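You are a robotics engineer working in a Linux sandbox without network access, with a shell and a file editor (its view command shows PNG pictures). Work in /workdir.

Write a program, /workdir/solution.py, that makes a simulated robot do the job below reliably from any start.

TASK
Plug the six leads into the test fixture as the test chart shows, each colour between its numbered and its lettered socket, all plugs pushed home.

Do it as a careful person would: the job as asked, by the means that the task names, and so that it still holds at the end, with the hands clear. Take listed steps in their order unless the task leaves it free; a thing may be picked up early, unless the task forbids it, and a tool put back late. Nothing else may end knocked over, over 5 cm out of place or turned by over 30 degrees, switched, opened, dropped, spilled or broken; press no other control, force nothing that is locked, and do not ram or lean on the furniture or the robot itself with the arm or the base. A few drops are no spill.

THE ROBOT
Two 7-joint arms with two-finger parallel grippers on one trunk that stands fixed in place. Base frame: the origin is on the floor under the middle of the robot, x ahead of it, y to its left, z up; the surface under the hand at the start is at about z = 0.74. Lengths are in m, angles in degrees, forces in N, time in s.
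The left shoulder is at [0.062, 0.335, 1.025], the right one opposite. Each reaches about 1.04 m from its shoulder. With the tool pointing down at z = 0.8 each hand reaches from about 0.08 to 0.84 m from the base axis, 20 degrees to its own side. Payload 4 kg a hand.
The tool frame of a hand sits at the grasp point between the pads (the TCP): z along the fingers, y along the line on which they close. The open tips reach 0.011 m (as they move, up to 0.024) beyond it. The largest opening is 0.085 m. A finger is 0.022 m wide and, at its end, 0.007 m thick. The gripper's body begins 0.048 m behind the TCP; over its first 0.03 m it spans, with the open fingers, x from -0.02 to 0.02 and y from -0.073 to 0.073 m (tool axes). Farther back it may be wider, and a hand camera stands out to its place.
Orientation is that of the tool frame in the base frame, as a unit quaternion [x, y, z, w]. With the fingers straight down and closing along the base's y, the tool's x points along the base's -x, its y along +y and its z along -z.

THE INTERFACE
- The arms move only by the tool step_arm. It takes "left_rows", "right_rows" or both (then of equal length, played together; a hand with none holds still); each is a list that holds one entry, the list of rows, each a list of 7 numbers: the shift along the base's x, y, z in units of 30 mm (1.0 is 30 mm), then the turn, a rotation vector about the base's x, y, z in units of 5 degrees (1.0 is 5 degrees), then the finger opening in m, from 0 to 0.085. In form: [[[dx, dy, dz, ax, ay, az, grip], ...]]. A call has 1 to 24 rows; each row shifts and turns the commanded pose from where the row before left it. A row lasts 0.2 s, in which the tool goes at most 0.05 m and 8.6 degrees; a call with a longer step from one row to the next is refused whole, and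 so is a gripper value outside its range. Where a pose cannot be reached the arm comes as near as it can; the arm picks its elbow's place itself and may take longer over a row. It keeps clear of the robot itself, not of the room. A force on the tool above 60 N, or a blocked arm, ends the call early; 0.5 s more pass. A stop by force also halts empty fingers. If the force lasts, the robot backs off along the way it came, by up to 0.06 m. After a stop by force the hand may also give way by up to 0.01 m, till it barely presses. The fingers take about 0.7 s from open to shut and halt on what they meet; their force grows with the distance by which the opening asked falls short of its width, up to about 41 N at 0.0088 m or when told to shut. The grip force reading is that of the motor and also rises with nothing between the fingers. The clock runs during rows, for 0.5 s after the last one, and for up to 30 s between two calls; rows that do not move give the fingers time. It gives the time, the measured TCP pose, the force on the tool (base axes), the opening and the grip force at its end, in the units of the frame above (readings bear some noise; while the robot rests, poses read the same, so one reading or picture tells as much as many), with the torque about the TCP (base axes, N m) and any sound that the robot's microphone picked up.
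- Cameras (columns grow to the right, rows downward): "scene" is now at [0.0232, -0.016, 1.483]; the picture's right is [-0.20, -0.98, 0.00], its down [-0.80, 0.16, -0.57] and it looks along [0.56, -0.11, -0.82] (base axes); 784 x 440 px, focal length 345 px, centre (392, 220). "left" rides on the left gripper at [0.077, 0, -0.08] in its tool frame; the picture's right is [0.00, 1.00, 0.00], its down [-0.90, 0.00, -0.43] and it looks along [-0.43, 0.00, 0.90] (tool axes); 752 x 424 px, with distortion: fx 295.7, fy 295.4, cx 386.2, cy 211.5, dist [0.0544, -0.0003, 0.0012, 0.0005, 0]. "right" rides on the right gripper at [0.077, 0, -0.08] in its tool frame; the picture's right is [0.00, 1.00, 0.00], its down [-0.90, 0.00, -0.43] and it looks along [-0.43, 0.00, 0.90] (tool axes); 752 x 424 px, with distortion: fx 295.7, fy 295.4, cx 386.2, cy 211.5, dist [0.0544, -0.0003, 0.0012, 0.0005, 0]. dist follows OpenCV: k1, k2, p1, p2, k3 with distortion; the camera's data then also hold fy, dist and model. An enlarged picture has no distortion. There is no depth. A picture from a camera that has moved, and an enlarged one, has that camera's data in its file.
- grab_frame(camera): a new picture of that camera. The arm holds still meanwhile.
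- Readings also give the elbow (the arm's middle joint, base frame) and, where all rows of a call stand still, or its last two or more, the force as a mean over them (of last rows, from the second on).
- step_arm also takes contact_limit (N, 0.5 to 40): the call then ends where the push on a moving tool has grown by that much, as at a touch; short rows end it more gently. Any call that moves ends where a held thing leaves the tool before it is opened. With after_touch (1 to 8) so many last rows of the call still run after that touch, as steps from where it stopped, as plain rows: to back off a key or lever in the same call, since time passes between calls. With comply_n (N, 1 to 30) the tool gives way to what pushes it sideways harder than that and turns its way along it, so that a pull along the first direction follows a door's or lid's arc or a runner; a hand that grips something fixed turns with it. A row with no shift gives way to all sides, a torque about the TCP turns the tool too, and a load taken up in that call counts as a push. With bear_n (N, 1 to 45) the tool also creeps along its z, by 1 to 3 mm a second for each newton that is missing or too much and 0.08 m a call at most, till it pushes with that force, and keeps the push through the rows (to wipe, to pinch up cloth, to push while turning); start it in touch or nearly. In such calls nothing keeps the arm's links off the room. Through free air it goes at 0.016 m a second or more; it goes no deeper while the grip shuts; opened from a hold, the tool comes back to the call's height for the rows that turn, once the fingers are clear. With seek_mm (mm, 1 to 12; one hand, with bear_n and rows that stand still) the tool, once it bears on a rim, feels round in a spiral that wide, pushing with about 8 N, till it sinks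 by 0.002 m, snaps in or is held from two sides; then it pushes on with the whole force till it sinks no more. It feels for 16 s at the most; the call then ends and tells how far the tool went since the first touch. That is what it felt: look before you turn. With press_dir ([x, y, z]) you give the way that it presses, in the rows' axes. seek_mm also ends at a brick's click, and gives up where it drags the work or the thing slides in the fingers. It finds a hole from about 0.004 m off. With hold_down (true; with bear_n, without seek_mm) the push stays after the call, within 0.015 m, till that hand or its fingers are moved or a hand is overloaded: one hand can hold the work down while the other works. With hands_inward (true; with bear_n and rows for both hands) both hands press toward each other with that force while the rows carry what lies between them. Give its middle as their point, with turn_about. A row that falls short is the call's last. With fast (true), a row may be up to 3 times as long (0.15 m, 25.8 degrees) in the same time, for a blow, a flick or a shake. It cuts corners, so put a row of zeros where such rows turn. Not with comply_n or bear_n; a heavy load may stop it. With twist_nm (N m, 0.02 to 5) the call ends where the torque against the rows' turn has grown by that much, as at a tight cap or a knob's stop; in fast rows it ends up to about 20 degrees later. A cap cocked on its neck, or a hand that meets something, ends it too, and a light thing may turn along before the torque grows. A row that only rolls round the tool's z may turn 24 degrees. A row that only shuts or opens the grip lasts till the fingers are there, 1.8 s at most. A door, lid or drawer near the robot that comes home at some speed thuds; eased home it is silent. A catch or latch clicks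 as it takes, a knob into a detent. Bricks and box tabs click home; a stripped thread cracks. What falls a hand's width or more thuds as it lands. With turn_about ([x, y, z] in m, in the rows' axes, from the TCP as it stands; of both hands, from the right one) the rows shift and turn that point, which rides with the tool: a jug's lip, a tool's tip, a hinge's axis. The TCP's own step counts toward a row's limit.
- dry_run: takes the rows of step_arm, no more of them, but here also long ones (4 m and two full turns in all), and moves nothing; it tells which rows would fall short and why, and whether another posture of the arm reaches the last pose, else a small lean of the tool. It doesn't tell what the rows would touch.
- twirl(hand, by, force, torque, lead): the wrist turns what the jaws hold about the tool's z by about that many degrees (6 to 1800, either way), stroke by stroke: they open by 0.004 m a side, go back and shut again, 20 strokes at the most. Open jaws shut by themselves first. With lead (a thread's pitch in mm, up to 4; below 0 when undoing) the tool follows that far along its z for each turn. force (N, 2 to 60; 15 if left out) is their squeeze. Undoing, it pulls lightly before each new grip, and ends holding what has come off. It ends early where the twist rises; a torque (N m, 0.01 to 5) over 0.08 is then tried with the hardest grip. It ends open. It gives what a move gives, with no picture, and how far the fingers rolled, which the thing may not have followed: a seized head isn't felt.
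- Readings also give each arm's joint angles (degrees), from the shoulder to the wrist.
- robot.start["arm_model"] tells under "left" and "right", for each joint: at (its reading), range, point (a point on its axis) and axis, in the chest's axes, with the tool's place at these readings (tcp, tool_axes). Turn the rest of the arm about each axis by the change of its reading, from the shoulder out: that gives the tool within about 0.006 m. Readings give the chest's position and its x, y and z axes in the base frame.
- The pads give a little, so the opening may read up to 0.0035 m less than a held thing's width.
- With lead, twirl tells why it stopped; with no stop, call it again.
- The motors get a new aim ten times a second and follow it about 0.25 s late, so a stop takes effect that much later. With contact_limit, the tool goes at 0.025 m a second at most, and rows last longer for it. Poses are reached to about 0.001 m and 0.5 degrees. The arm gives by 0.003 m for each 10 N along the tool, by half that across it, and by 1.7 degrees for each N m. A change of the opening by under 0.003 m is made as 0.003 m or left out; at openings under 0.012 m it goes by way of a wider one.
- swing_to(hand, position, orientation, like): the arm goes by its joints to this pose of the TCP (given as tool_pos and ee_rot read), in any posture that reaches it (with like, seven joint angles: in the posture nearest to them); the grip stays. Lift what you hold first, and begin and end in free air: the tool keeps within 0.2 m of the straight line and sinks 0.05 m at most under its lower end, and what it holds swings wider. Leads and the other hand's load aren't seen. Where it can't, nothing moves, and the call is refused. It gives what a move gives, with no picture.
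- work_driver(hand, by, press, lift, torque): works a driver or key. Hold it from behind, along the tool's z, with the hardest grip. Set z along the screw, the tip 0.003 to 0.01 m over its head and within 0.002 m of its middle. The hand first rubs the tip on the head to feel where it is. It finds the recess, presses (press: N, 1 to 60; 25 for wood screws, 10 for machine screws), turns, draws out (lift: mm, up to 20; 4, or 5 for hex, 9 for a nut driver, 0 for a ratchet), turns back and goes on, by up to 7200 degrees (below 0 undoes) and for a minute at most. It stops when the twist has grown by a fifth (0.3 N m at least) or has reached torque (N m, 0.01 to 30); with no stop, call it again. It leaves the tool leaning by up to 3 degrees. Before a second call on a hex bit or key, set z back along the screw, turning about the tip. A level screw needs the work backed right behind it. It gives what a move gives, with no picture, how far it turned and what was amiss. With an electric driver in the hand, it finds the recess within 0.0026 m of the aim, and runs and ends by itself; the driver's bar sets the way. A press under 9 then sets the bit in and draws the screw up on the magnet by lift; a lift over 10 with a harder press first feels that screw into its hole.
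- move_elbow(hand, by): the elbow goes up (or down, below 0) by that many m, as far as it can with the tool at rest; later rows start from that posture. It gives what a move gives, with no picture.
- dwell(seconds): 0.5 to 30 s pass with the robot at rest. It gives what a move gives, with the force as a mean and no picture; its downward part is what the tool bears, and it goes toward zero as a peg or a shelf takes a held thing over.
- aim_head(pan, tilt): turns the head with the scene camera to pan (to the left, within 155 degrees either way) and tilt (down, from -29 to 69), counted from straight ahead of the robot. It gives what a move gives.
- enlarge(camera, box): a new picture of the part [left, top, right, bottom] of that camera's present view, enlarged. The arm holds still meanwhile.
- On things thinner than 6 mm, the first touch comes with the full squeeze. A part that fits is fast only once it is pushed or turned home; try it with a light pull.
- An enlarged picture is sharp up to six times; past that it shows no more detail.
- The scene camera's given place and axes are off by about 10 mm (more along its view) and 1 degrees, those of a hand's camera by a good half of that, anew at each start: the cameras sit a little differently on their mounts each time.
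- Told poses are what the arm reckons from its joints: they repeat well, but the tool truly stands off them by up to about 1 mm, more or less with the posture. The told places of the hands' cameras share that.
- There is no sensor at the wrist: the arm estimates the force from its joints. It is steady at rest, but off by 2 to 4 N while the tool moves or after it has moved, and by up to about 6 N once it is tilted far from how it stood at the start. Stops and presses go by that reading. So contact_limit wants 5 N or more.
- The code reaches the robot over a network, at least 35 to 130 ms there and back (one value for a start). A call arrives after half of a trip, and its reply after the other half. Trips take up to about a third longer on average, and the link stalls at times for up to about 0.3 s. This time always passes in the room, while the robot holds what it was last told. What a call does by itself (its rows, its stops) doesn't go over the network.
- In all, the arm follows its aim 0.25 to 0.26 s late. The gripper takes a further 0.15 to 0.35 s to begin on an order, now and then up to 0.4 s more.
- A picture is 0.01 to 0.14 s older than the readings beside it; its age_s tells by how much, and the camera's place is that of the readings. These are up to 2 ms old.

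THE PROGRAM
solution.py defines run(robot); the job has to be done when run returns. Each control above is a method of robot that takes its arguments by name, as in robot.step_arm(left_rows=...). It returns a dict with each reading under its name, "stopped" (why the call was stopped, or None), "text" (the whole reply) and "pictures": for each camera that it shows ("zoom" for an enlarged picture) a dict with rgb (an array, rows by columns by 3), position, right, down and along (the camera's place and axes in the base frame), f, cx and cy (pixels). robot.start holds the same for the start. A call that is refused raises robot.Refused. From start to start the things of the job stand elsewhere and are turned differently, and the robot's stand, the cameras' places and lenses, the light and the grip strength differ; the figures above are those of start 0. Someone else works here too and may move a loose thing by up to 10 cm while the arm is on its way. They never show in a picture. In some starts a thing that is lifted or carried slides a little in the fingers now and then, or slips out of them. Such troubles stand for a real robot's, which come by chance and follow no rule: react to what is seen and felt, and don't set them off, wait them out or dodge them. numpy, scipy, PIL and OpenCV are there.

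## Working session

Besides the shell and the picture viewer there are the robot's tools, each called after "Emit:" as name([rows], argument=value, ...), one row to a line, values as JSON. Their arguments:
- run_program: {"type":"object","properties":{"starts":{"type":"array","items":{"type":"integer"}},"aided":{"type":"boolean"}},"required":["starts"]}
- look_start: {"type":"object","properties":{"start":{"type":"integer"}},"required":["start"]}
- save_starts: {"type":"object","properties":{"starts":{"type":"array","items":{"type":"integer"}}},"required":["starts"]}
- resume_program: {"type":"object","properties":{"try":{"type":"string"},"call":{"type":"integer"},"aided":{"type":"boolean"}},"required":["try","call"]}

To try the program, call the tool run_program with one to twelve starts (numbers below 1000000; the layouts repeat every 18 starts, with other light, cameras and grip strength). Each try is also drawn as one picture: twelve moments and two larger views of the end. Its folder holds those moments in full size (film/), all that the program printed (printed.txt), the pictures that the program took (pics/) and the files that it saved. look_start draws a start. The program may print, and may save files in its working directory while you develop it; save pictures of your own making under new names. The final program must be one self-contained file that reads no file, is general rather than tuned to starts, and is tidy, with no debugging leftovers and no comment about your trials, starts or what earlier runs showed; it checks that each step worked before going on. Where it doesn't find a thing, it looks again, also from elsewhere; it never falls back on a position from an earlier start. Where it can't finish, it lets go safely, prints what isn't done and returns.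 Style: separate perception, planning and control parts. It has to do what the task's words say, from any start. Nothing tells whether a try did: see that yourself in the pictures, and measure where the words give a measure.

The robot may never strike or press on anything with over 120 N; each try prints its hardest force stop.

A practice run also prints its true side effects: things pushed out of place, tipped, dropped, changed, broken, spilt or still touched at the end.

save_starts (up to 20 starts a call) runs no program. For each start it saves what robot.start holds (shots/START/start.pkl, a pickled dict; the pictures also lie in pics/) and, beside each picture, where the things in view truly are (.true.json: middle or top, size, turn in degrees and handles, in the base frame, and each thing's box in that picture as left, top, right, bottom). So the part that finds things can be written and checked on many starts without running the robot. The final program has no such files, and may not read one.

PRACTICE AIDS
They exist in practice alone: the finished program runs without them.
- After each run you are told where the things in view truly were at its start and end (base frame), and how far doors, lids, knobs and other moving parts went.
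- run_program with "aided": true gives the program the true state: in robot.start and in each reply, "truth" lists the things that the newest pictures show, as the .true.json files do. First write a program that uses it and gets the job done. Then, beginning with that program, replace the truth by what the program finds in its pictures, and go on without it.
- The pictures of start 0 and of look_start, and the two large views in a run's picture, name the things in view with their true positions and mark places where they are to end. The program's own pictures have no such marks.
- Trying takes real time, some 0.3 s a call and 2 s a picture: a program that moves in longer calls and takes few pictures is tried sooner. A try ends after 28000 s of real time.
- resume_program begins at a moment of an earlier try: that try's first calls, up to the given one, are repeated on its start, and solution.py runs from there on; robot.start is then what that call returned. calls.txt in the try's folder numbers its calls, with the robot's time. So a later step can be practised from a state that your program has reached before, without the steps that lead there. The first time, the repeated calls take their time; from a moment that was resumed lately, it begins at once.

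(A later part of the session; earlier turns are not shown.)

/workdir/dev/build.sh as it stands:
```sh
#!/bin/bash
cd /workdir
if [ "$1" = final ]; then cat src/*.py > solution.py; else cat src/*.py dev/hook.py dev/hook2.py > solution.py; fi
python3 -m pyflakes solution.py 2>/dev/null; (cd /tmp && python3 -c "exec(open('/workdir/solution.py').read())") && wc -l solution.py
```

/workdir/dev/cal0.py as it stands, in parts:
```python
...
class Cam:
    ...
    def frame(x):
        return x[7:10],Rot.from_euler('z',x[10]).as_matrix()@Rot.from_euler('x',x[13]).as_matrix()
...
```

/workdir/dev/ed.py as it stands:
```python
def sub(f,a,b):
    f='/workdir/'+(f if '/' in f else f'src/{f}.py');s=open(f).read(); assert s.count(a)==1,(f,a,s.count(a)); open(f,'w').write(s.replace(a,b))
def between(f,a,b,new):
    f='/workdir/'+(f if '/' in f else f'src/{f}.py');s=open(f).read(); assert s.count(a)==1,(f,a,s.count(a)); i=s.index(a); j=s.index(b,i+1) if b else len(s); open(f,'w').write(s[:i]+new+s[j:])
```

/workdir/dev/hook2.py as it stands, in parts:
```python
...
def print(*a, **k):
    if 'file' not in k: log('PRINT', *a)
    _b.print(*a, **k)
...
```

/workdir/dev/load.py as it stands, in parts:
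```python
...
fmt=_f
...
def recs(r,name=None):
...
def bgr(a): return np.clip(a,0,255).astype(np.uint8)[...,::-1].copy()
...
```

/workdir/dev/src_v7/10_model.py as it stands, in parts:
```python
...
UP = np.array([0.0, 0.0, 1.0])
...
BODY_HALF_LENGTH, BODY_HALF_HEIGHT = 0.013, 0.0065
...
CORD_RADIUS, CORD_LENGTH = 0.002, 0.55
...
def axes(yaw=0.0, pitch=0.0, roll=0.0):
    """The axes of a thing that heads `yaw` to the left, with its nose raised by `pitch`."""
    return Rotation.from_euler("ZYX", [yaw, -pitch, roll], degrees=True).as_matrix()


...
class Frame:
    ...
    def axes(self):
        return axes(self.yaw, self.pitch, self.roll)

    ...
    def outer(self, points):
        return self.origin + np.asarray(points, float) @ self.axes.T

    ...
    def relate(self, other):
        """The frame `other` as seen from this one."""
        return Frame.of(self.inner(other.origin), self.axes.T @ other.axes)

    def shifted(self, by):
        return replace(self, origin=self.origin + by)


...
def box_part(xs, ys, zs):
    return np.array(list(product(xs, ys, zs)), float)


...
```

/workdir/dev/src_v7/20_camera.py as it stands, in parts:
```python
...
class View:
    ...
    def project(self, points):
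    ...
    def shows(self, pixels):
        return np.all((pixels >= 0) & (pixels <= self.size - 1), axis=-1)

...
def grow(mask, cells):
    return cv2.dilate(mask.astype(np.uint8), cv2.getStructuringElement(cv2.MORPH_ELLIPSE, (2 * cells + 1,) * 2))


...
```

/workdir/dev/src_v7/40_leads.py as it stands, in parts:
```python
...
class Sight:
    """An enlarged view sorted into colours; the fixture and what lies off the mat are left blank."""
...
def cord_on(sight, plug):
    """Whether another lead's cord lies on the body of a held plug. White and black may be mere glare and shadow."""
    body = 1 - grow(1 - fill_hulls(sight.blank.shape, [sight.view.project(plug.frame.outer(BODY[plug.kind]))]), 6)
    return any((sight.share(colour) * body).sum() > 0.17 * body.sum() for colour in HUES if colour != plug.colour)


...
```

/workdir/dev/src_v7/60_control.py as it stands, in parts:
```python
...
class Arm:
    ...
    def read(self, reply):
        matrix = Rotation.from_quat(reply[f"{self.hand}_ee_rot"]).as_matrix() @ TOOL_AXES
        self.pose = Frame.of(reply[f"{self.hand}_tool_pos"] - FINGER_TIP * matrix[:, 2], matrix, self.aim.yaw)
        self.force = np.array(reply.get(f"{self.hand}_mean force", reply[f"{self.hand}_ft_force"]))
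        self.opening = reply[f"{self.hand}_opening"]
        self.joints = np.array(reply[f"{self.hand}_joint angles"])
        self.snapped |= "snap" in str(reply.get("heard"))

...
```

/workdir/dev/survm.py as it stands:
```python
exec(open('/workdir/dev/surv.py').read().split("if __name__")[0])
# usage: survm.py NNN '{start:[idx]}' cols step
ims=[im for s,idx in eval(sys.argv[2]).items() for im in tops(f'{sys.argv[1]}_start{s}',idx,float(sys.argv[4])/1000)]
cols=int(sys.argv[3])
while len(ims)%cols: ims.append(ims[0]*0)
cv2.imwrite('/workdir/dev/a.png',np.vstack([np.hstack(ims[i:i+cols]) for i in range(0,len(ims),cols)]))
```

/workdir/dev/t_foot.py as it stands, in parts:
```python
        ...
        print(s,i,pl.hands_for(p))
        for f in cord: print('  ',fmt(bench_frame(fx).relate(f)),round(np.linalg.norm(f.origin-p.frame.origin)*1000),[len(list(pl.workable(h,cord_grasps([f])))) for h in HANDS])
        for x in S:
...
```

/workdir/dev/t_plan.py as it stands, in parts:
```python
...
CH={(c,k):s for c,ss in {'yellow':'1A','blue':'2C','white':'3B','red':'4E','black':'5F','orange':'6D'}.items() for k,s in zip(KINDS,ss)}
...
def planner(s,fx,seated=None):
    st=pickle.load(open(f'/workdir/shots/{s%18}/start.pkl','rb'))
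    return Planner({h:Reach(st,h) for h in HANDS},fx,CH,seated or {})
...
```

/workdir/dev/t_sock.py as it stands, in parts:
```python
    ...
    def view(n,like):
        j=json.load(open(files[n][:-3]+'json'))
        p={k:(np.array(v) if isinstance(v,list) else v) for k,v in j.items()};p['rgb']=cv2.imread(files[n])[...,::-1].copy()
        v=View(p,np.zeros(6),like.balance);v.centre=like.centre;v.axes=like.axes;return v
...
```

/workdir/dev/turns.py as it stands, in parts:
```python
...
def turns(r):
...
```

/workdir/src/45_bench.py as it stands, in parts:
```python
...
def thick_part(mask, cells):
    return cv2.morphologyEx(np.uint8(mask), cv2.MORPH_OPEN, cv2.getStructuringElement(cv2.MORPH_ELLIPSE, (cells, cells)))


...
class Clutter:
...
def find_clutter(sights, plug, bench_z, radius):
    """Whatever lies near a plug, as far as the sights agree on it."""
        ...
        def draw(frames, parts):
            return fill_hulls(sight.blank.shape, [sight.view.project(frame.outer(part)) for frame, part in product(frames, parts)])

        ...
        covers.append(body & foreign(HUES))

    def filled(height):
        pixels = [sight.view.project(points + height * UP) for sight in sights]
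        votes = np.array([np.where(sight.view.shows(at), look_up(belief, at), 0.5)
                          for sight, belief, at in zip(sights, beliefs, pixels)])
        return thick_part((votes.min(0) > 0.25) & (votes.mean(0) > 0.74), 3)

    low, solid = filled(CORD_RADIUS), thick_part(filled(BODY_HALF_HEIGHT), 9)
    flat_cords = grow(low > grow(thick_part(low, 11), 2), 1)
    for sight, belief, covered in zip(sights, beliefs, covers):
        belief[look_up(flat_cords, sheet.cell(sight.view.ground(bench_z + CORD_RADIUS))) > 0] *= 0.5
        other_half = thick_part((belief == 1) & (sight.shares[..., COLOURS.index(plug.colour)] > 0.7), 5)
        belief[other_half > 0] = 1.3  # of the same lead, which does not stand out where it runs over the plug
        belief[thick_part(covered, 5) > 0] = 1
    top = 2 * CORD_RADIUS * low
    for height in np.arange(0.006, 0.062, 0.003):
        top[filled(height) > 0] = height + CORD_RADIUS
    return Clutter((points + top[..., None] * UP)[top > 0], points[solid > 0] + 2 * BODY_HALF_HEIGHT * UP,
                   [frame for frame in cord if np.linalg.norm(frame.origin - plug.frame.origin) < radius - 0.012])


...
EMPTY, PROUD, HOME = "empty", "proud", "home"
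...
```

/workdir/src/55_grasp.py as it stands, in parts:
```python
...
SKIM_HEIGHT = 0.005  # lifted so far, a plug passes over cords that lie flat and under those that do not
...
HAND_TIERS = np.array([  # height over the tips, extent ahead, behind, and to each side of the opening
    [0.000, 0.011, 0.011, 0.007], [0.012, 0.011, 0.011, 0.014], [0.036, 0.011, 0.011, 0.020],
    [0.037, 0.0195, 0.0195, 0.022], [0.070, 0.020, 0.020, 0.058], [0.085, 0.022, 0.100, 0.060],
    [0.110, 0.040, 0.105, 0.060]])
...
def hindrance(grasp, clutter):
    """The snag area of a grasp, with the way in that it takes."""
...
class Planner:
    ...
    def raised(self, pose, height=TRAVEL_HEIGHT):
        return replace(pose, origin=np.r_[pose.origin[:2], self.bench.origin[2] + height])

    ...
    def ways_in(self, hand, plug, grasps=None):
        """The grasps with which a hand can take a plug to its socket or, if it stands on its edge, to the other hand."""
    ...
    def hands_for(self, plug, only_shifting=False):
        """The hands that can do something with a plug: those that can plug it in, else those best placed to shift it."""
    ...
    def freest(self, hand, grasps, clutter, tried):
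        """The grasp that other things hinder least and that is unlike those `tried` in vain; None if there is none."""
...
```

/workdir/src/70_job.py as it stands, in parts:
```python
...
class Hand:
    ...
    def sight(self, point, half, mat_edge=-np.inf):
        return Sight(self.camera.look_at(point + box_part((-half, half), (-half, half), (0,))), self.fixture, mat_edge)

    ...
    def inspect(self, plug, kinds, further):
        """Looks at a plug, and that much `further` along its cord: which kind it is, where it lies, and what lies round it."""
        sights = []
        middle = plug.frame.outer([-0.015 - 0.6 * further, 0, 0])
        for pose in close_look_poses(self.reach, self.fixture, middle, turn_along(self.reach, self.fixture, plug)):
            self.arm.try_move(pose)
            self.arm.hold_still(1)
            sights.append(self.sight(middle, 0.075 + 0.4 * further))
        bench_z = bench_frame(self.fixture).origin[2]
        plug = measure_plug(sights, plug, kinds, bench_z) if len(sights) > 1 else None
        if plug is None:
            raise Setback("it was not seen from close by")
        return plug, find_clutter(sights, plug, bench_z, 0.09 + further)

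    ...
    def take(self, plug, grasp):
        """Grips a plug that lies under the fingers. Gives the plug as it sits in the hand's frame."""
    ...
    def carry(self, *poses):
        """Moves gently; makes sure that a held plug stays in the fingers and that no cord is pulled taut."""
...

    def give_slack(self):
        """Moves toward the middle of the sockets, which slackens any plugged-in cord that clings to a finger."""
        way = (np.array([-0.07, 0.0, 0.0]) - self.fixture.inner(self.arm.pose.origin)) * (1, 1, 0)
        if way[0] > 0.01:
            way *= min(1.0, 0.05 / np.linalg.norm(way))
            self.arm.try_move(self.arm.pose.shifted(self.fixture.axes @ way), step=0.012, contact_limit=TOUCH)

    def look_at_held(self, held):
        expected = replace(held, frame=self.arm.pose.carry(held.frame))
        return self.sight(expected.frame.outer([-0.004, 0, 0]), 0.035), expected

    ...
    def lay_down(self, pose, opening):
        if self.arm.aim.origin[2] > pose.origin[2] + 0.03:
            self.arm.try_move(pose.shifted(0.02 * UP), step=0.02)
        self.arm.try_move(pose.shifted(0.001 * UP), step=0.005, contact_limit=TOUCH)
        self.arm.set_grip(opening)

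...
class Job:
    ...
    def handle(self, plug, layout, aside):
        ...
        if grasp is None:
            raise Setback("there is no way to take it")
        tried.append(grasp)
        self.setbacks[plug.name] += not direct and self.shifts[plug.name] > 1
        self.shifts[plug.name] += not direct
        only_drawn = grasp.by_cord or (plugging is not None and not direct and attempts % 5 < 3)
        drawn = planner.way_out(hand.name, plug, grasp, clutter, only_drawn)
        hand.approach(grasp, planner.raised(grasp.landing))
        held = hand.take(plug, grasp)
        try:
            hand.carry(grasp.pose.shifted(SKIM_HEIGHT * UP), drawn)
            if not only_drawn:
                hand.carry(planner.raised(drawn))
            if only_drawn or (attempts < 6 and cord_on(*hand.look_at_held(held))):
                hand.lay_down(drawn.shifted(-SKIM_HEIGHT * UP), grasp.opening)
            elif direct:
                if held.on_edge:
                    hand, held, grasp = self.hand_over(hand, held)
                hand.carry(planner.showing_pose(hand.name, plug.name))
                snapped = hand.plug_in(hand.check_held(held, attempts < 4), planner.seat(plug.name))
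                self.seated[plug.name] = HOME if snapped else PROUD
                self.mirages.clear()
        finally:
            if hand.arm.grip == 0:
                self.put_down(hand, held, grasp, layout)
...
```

View /workdir/dev/a.png

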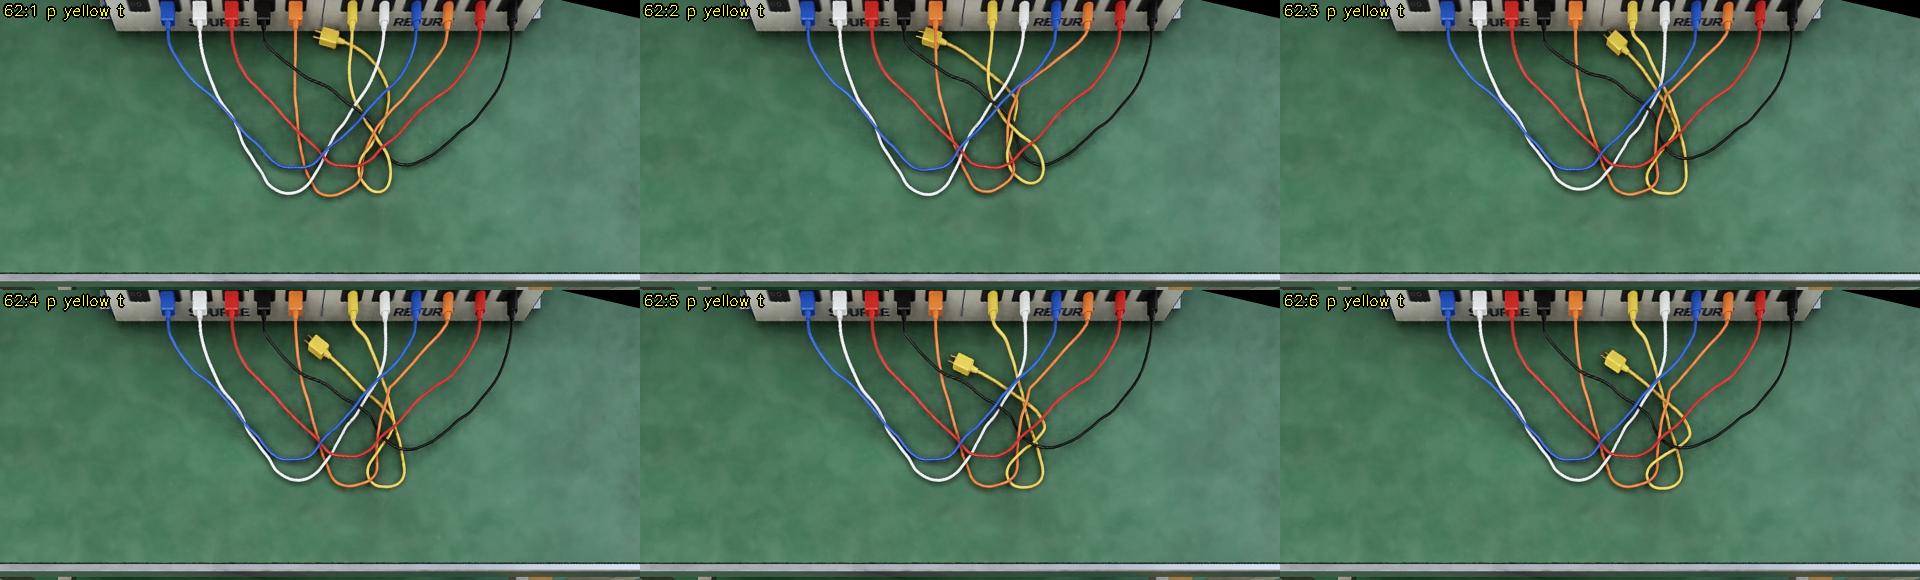

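```bash
cd /workdir && grep -h "heard" runs/02[0156]_*/log.txt | sed 's/.*heard/heard/' | sort | uniq -c; grep -l "pop" runs/02[0156]_*/log.txt; cd dev; sed -i 's/cord_grasps(\[f\])/cord_grasps([f],(0,20,-20,40,-40))/' t_foot.py; python3 t_foot.py 026 '{62:[1,2]}'
```

```text
    428 heard: snap
      1 heard: snap | stopped in row 6 (right hand): it sank and bears again, or is held from two sides
      1 heard: thud | stopped in row 4 (right hand): the held thing left the tool
62 1 ['right', 'left']
   (-22.3 -45.5 7.8 | 68.8 -3.7 0.0) 33 [0, 0]
   (-26.7 -54.5 7.8 | 60.7 0.1 0.0) 43 [0, 0]
   (-32.0 -62.9 7.8 | 54.6 3.5 0.0) 53 [0, 0]
   (-38.2 -70.7 6.6 | 52.4 12.1 0.0) 62 [0, 0]
   (-43.9 -78.3 3.6 | 50.6 13.8 -0.0) 72 [0, 0]
   (-49.9 -85.0 2.1 | 41.8 4.9 0.0) 80 [2, 2]
   (-57.9 -90.8 2.1 | 31.1 -0.0 0.0) 89 [4, 4]
   (-66.9 -95.2 2.1 | 26.0 -0.0 0.0) 98 [6, 8]
   (-75.8 -99.6 2.1 | 21.3 -3.5 0.0) 106 [6, 12]
   (-85.3 -102.4 3.3 | 12.9 -3.2 -0.0) 114 [6, 18]
   (-95.2 -104.0 3.2 | 6.2 3.7 0.0) 122 [8, 18]
   (-103.9 -104.4 2.1 | -1.9 3.4 0.0) 128 [8, 20]
   (-113.7 -103.4 2.1 | -10.5 -4.2 0.0) 135 [20, 20]
62 2 ['right', 'left']
   (-25.3 12.0 6.4 | 63.3 -0.0 0.0) 33 [0, 0]
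   (-29.8 3.0 6.4 | 63.3 -0.0 0.0) 43 [0, 0]
   (-34.3 -5.9 6.4 | 60.2 3.5 0.0) 53 [0, 0]
   (-39.7 -14.3 5.2 | 57.1 7.0 0.0) 63 [0, 0]
   (-45.1 -22.6 4.0 | 54.1 6.7 0.0) 73 [0, 0]
   (-51.3 -30.3 2.9 | 51.2 6.0 0.0) 82 [2, 2]
   (-57.5 -38.1 1.9 | 51.2 2.8 0.0) 92 [2, 2]
   (-63.6 -45.7 1.9 | 51.2 -3.8 -0.0) 102 [2, 2]
   (-69.8 -53.4 3.3 | 48.6 -8.0 -0.0) 112 [6, 6]
   (-76.7 -60.5 4.7 | 43.5 -8.1 -0.0) 121 [10, 10]
   (-84.2 -67.0 6.1 | 41.0 -7.7 -0.0) 131 [10, 12]
```

View /workdir/dev/b.png

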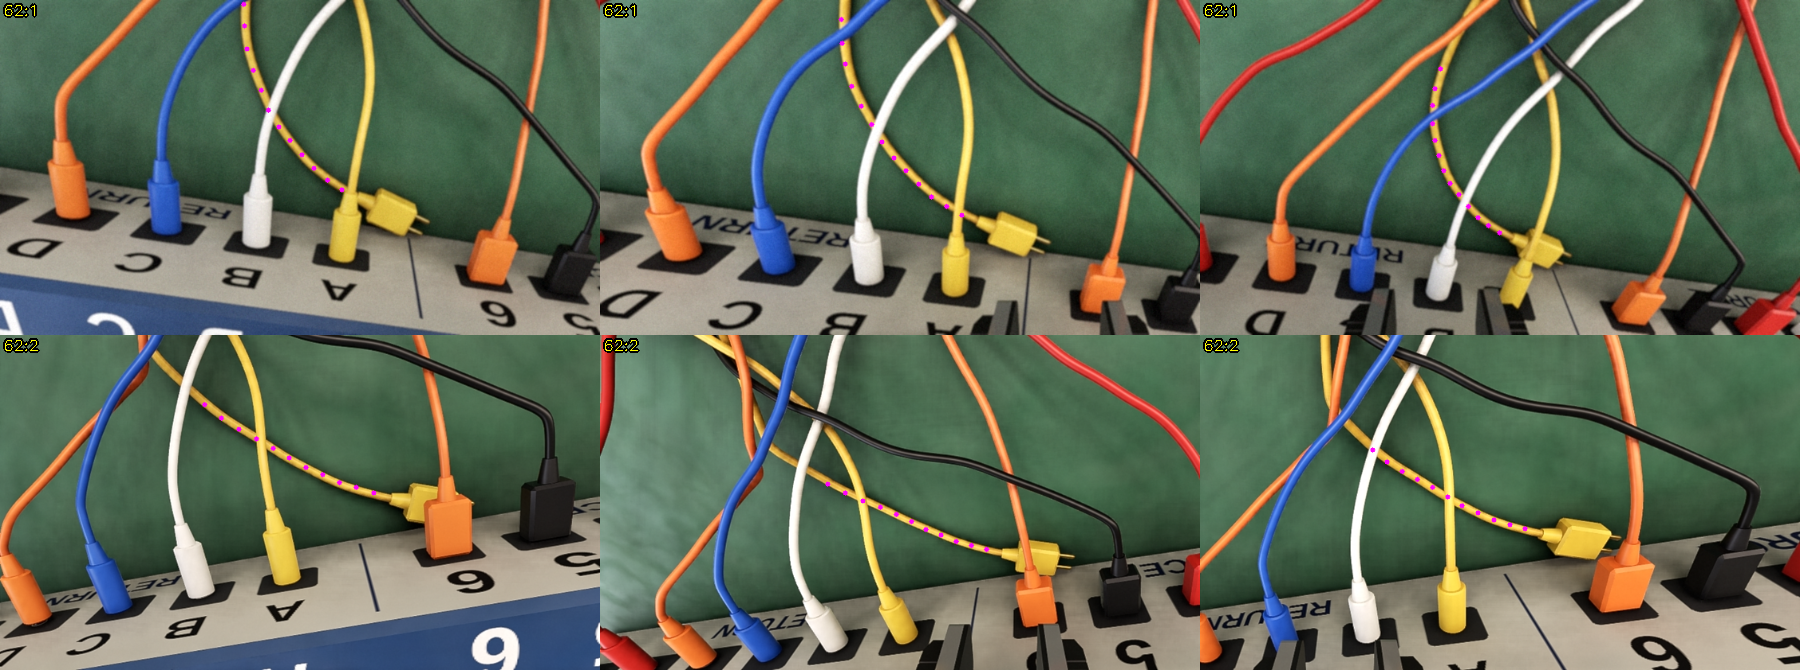

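```bash
cd /workdir && python3 - <<'E'
exec(open('/workdir/dev/ed.py').read())
sub('45_bench','''    low, solid = filled(CORD_RADIUS)''','''    def surveyed(place):
        around = place + box_part((-0.02, 0.02), (-0.02, 0.02), (0.0, 0.015))
        shown = sum(sight.view.shows(sight.view.project(around)).all() for sight in sights)
        return shown > 1 and np.linalg.norm(place - plug.frame.origin) < radius - 0.012

    low, solid = filled(CORD_RADIUS)''')
sub('45_bench','''[frame for frame in cord if np.linalg.norm(frame.origin - plug.frame.origin) < radius - 0.012])''','''[frame for frame in cord if surveyed(frame.origin)])''')
sub('70_job','''plug.frame.outer([-0.015 - 0.6 * further, 0, 0])''','''plug.frame.outer([-0.015 - 0.3 * further, 0, 0]) - 0.5 * further * self.fixture.axes[:, 0]''')
sub('70_job','''        held = hand.take(plug, grasp)
        try:
            hand.carry(grasp.pose.shifted(SKIM_HEIGHT * UP), drawn)
            if not only_drawn:
                hand.carry(planner.raised(drawn))
            if only_drawn or (attempts < 6 and cord_on(*hand.look_at_held(held))):
''','''        held = hand.take(plug, grasp)
        if only_drawn:
            hand.draw(grasp, drawn)
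            return
        try:
            hand.carry(grasp.pose.shifted(SKIM_HEIGHT * UP), drawn)
            hand.carry(planner.raised(drawn))
            if attempts < 6 and cord_on(*hand.look_at_held(held)):
''')
sub('70_job','''    def give_slack(self):''','''    def draw(self, grasp, end):
        """Skims over the mat with what the fingers have just gripped, and leaves it there."""
        try:
            self.carry(grasp.pose.shifted(SKIM_HEIGHT * UP), end)
        finally:
            self.lay_down(self.arm.aim.shifted(-SKIM_HEIGHT * UP), grasp.opening)

    def give_slack(self):''')
E
cd dev; python3 survm.py 025 '{69:[0,1,4,5,9,13]}' 3 1.5; python3 gv.py 025 '{69:[5,6,7,8,13]}'; python3 t_re.py 025 '{69:[5,13,15],81:[8],67:[8]}' | cut -c1-200;  python3 gv.py 025 '{69:[5,6,7,8,13]}'
```

```text
69 5 kB !dos True 0 (-5.0 -0.0 -3.2 | 0.0 12.0 -0.0) 0 [0. 0. 0.] cord z [6, 5, 5, 5, 4] 0.5 0.1s
69 13 kB R True 0 (-5.0 -0.0 -3.2 | 0.0 12.0 0.0) 0 [0. 0. 0.] cord z [6, 5, 4, 5] 0.5 0.1s
69 15 oB eR False None (-16.0 0.0 -3.1 | 0.0 15.0 -0.0) 1 [ -0. -36.  14.] cord z [6, 5, 3, 2, 2] 0.4 0.8s
81 8 kT s True 7 (-5.0 -0.0 -3.2 | 0.0 12.0 0.0) 7 [ 27. -21.   1.] cord z [6, 5, 4, 2, 2] 0.5 0.5s
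67 8 yT s False None (-74.6 2.1 -2.4 | -4.2 15.0 -0.0) 0 [0. 0. 0.] cord z [6, 6, 5, 4, 3] 0.4 0.3s
```

View /workdir/dev/a.png

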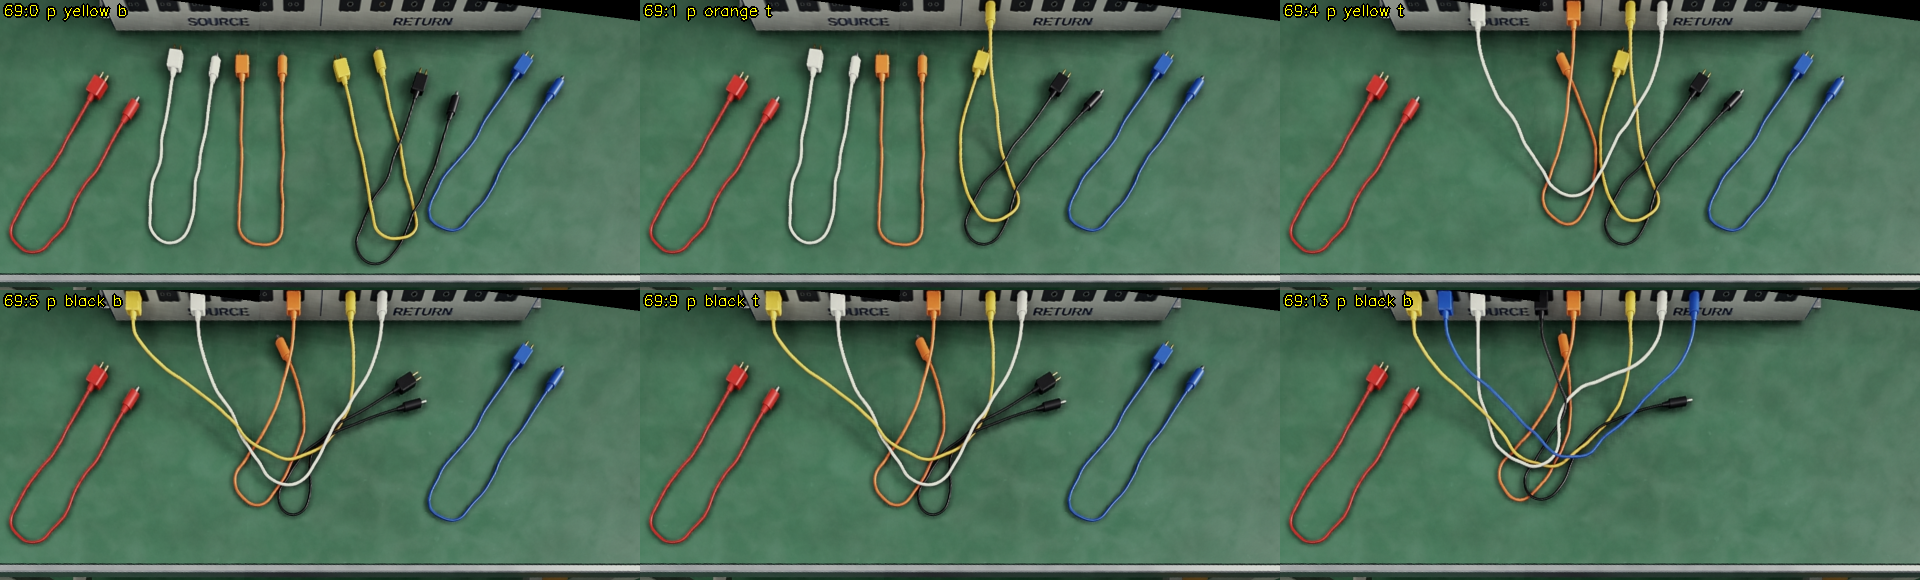

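View /workdir/dev/b.png

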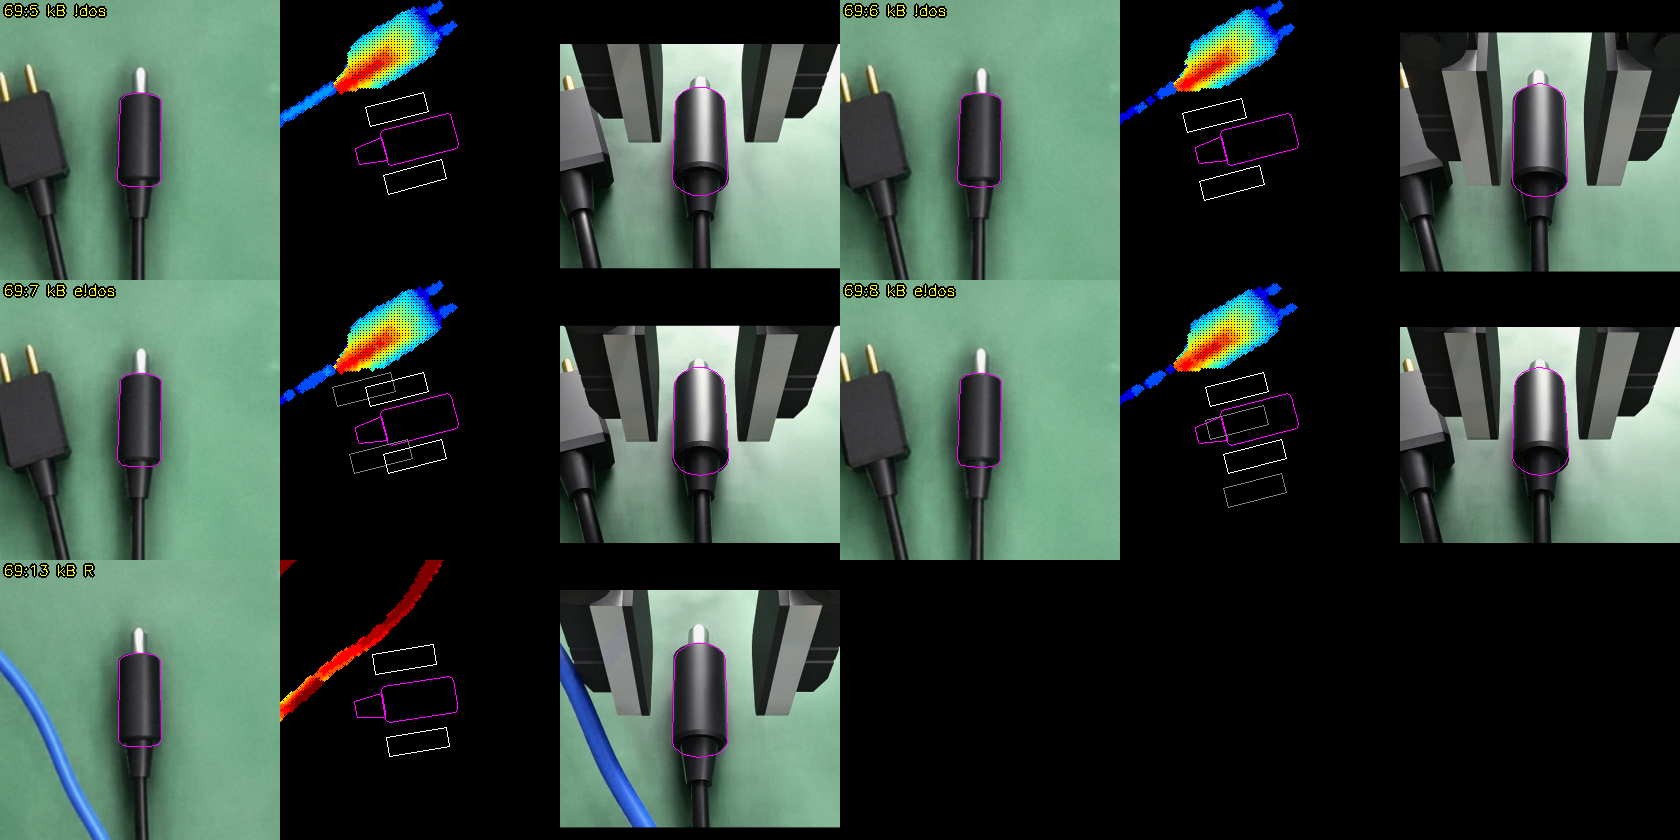

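```bash
cd /workdir; sed -n '/===== plain black barrel/,/===== plain blue/p' runs/025_start69/log.txt | grep -v "ORDER\|__init__\|way_out" | head -42 | cut -c1-200; python3 - <<'E'
exec(open('/workdir/dev/load.py').read())
import json
d='/workdir/runs/025_start69/'
print(open(d+'calls.txt').read().split('\n')[255:262])
E
```

```text
[260 498s] ===== plain black barrel (496.2 -196.9 746.7 | -75.0 0.0 0.0) q0.89
[269 520s] fit_plug 3 black barrel (498.1 -197.6 746.9 | -74.8 0.6 -0.1) q0.96 moved (-0.3 -0.0 0.1 | 0.2 0.6 -0.1) (0.3s)
[269 520s] measure_plug black barrel (498.1 -197.6 746.8 | -74.8 0.0 -0.0) q0.96 (5.1s)
[269 520s] inspect right
[273 528s] grasp (-5.0 -0.0 -3.2 | 0.0 12.0 -0.0) open 18 yaw -75 snag 0 entry [0. 0. 0.]
[274 528s] fit_plug 1 black barrel (499.1 -202.5 742.7 | -74.9 0.0 0.0) q0.91 moved (5.0 -0.3 -4.0 | -0.1 0.0 0.0) (0.1s)
[275 531s]    step_arm stopped in row 6 (right hand): the force on the tool changed by as much as was asked; the commanded pose now lies on the row's line, as far along as the tool got
[275 531s] PRINT black barrel plug: the fingers came down on something
[281 544s] ===== plain black barrel (496.2 -196.9 746.7 | -75.0 0.0 0.0) q0.88
[290 565s] fit_plug 3 black barrel (498.0 -197.4 746.1 | -75.2 0.4 -0.2) q0.96 moved (0.4 -0.3 -0.6 | -0.2 0.4 -0.2) (0.4s)
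[290 565s] measure_plug black barrel (498.0 -197.4 746.8 | -75.2 0.0 -0.0) q0.96 (5.2s)
[290 565s] inspect right
[294 573s] grasp (-13.5 0.0 -4.9 | 0.0 3.0 0.0) open 18 yaw -75 snag 0 entry [0. 0. 0.]
[295 573s] fit_plug 1 black barrel (499.1 -201.0 743.1 | -75.5 0.0 0.0) q0.94 moved (3.7 0.2 -3.6 | -0.2 0.0 0.0) (0.2s)
[296 576s]    step_arm stopped in row 6 (right hand): the force on the tool changed by as much as was asked; the commanded pose now lies on the row's line, as far along as the tool got
[296 576s] PRINT black barrel plug: the fingers came down on something
[302 589s] ===== plain black barrel (496.2 -195.9 746.7 | -75.0 0.0 0.0) q0.88
[311 607s] fit_plug 3 black barrel (497.9 -197.0 746.2 | -75.5 0.6 -0.2) q0.96 moved (-0.0 -0.3 -0.5 | -0.5 0.6 -0.2) (0.1s)
[311 607s] measure_plug black barrel (497.9 -197.0 746.8 | -75.5 0.0 -0.0) q0.96 (2.0s)
[311 607s] inspect right
[316 616s] grasp (-5.0 -0.0 -3.2 | 0.0 12.0 -0.0) open 18 yaw -75 snag 0 entry [ 0. 12. 14.]
[317 616s] fit_plug 1 black barrel (499.0 -200.7 743.4 | -75.2 0.0 0.0) q0.83 moved (3.9 0.1 -3.4 | 0.3 0.0 0.0) (0.2s)
[318 618s]    step_arm stopped in row 4 (right hand): the force on the tool changed by as much as was asked; the commanded pose now lies on the row's line, as far along as the tool got
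[318 618s] PRINT black barrel plug: the fingers came down on something
[324 630s] ===== plain black barrel (496.2 -195.9 746.7 | -75.0 0.0 0.0) q0.88
[333 650s] fit_plug 3 black barrel (498.1 -197.3 745.8 | -75.5 0.6 -0.1) q0.96 moved (0.3 -0.2 -1.0 | -0.5 0.6 -0.1) (0.1s)
[333 650s] measure_plug black barrel (498.1 -197.3 746.8 | -75.5 0.0 -0.0) q0.96 (4.4s)
[333 650s] inspect right
[338 659s] grasp (-5.0 0.0 -3.2 | 0.0 12.0 0.0) open 18 yaw -75 snag 0 entry [-12.   0.  14.]
[339 659s] fit_plug 1 black barrel (498.9 -199.9 744.2 | -74.8 0.0 0.0) q0.83 moved (2.7 0.1 -2.6 | 0.7 0.0 0.0) (0.1s)
[340 661s]    step_arm stopped in row 4 (right hand): the force on the tool changed by as much as was asked; the commanded pose now lies on the row's line, as far along as the tool got
[340 661s] PRINT black barrel plug: the fingers came down on something
[346 675s] ===== plain black two-pin (528.2 -186.9 746.7 | -60.0 0.0 0.0) q0.80
[355 694s] fit_plug 3 black two-pin (530.3 -187.5 746.6 | -58.0 0.8 -1.2) q0.91 moved (-0.3 0.3 -0.2 | 2.0 0.8 -1.2) (0.1s)
[355 694s] measure_plug black two-pin (530.3 -187.5 746.8 | -58.0 0.0 -0.0) q0.91 (4.1s)
[355 694s] inspect right
[359 703s] grasp (-5.0 -0.0 0.3 | -0.0 12.0 0.0) open 24 yaw -58 snag 8 entry [0. 0. 0.]
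[360 703s] fit_plug 1 black two-pin (530.8 -188.4 745.3 | -57.8 0.0 -0.0) q0.93 moved (1.0 0.0 -1.5 | 0.2 0.0 -0.0) (0.2s)
[362 707s] took (4.6 -0.0 -1.3 | 0.0 -11.9 0.0) 18.9
[365 712s] cord_on - (0.0s)
[367 720s] fit_plug 1 black two-pin (483.3 24.8 823.8 | 0.5 -15.2 0.4) q0.51 moved (-0.5 -0.3 -0.5 | 0.2 -3.6 -0.0) (0.1s)
[375 734s]    step_arm heard: snap
['256 495.8 s step_arm', '257 497.8 s swing_to', '258 497.9 s enlarge', '259 498.1 s enlarge', '260 498.3 s enlarge', '261 513.5 s step_arm', '262 515.1 s step_arm']
```

```bash
cd /workdir/dev && cat > t_fing.py <<'E'
exec(open('/workdir/dev/load.py').read())
R=list(recs('025_start69','fit_plug,grasp'))
ims=[]
for call in (274,295):
    g=[r for r in R if r[0]=='grasp' and r[1]<=call][-1][2][1]
    v=[r for r in R if r[0]=='fit_plug' and r[1]==call][0][2][0][0][0].view
    pose=g.pose.shifted(0.02*UP)
    # rectify onto the finger's rear face
    ys,zs=np.meshgrid(np.arange(0.035,-0.035,-0.0001),np.arange(0.04,-0.01,-0.0001))
    P=pose.outer(np.dstack([-0.011+0*ys,ys,zs]));px=np.float32(v.project(P))
    im=bgr(cv2.remap(np.float32(v.picture['rgb']),px[...,0],px[...,1],1)*1.4)
    for z in range(0,40,5): cv2.line(im,(0,400-z*10),(700,400-z*10),(0,255,255),1);cv2.putText(im,str(z),(330,398-z*10),0,.4,(0,0,255))
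    for s in (-1,1): cv2.polylines(im,[np.int32([(350+s*(g.opening/2+t[3])*1e4,400-t[0]*1e4) for t in HAND_TIERS])],False,(255,0,255),1)
    ims.append(im)
cv2.imwrite('b.png',np.hstack(ims))
E
python3 t_fing.py
```

```text
(no output)
```

View /workdir/dev/b.png

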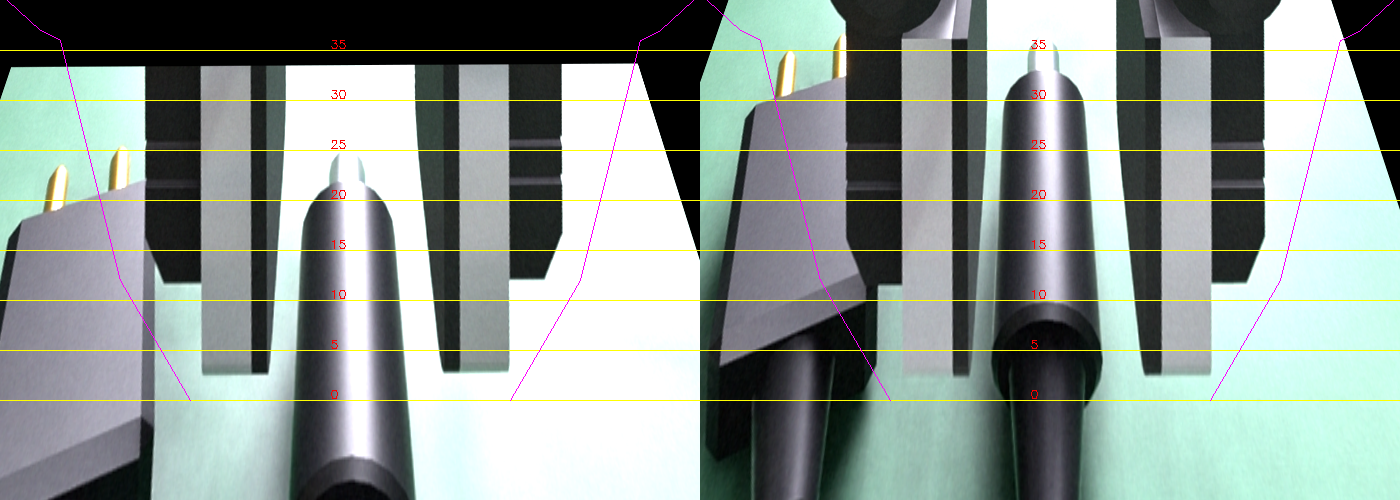

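```bash
cd /workdir && python3 - <<'E'
exec(open('/workdir/dev/ed.py').read())
sub('55_grasp','''    [0.000, 0.011, 0.011, 0.007], [0.012, 0.011, 0.011, 0.014], [0.036''','''    [0.000, 0.011, 0.011, 0.007], [0.007, 0.011, 0.011, 0.013], [0.036''')
sub('45_bench','''    low, solid = filled(CORD_RADIUS), thick_part(filled(BODY_HALF_HEIGHT), 9)
''','''    low, bodies = filled(CORD_RADIUS), filled(BODY_HALF_HEIGHT)
    solid = bodies & grow(thick_part(bodies, 9), 2)
''')
E
cat > dev/t_reg.py <<'E'
exec(open('/workdir/dev/t_plan.py').read().split("if __name__")[0])
import turns as TT
n=0
for d in sorted(glob.glob(f'/workdir/runs/{sys.argv[1]}*')):
    run=d.split('/')[-1];s=int(run[9:]);T=TT.turns(run);R=list(recs(run,'find_clutter,layout,grasp'))
    for i,t in enumerate(T):
        end=T[i+1]['call'] if i+1<len(T) else 1e9
        lo=[r for r in R if r[0]=='layout' and r[1]<=t['call']][-1][2];fx=lo[1]
        fc=[r for r in R if r[0]=='find_clutter' and t['call']<r[1]<end];gs=[r for r in R if r[0]=='grasp' and t['call']<r[1]<end]
        if not fc or not gs: continue
        (S,p,bz,*rad),_,old=fc[-1][2];g=gs[0][2][1]
        if not len(old.solids) or np.linalg.norm(old.solids-g.pose.origin,axis=1).min()>0.06: continue
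        cl=find_clutter([Sight(x.view,fx) for x in S],p,bz,*(rad or [0.09]));n+=1
        new=hindrance(g,cl);keep=HAND_TIERS[1].copy();HAND_TIERS[1]=[0.012,.011,.011,.014];was=hindrance(g,old);HAND_TIERS[1]=keep
        if new>was+3:
            pl=planner(s,fx,{n:HOME for n in CH if n not in lo[3]});h=pl.hands_for(p)[0];g0=pl.freest(h,pl.ways_in(h,p),cl,[])
            print(s,i,t['n'],t['f'],round(was),round(new),'->',g0 and (round(hindrance(g0,cl)),fmt(p.frame.relate(g0.pose)),round(g0.opening*1000),np.round(np.array(g0.entry)*1000)))
print(n)
E
cd dev; (python3 t_reg.py 025 > r1.txt 2>&1 & python3 t_reg.py 021 > r2.txt 2>&1; wait); cat r1.txt r2.txt
```

```text
69 5 kB !dos 0 4 -> (0, '(-4.0 0.0 -1.9 | 0.0 19.0 -0.0)', 18, array([0., 0., 0.]))
69 6 kB !dos 0 8 -> (0, '(-4.0 0.0 -1.9 | 0.0 19.0 -0.0)', 18, array([0., 0., 0.]))
69 7 kB e!dos 0 16 -> (1, '(-5.0 -0.0 -3.2 | 0.0 12.0 -0.0)', 18, array([-4., 14.,  1.]))
69 8 kB e!dos 0 4 -> (0, '(-4.0 0.0 -1.9 | 0.0 19.0 0.0)', 18, array([0., 0., 0.]))
69 9 kT + 8 40 -> (2, '(-5.0 -0.0 -3.2 | 0.0 12.0 0.0)', 24, array([  7., -12.,   1.]))
73 2 oB + 0 16 -> (0, '(-5.0 0.0 -3.2 | 0.0 12.0 -0.0)', 18, array([0., 0., 0.]))
75 11 rB s 8 52 -> (63, '(-9.0 -0.0 -3.2 | 0.0 12.0 -0.0)', 18, array([13., -5.,  1.]))
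77 2 kT + 0 16 -> (8, '(-4.0 -0.0 1.6 | 0.0 19.0 -0.0)', 29, array([0., 0., 0.]))
86
51 8 kT e!dos 7 43 -> (3, '(-17.0 0.0 -4.9 | 0.0 3.0 -0.0)', 29, array([24.,  0., 14.]))
51 13 kB e!dos 16 36 -> (6, '(-17.0 0.0 -1.4 | 0.0 3.0 -0.0)', 29, array([-4., 24.,  1.]))
51 15 kT e+ 2 106 -> (14, '(-9.0 0.0 -3.2 | 0.0 12.0 -0.0)', 24, array([  3., -24.,   1.]))
63 3 kB e+ 0 4 -> (4, '(-5.0 -0.0 -3.2 | -0.0 12.0 -0.0)', 18, array([ 8., -8., 14.]))
66 5 yB + 0 4 -> (4, '(-5.0 0.0 -3.0 | 0.0 12.0 0.0)', 23, array([0., 0., 0.]))
102
```

```bash
cd /workdir && python3 - <<'E'
exec(open('/workdir/dev/ed.py').read())
sub('55_grasp','[0.007, 0.011, 0.011, 0.013]','[0.009, 0.011, 0.011, 0.0125]')
E
cp -r src dev/src_v8 && dev/build.sh
```

```text
2256 solution.py
```

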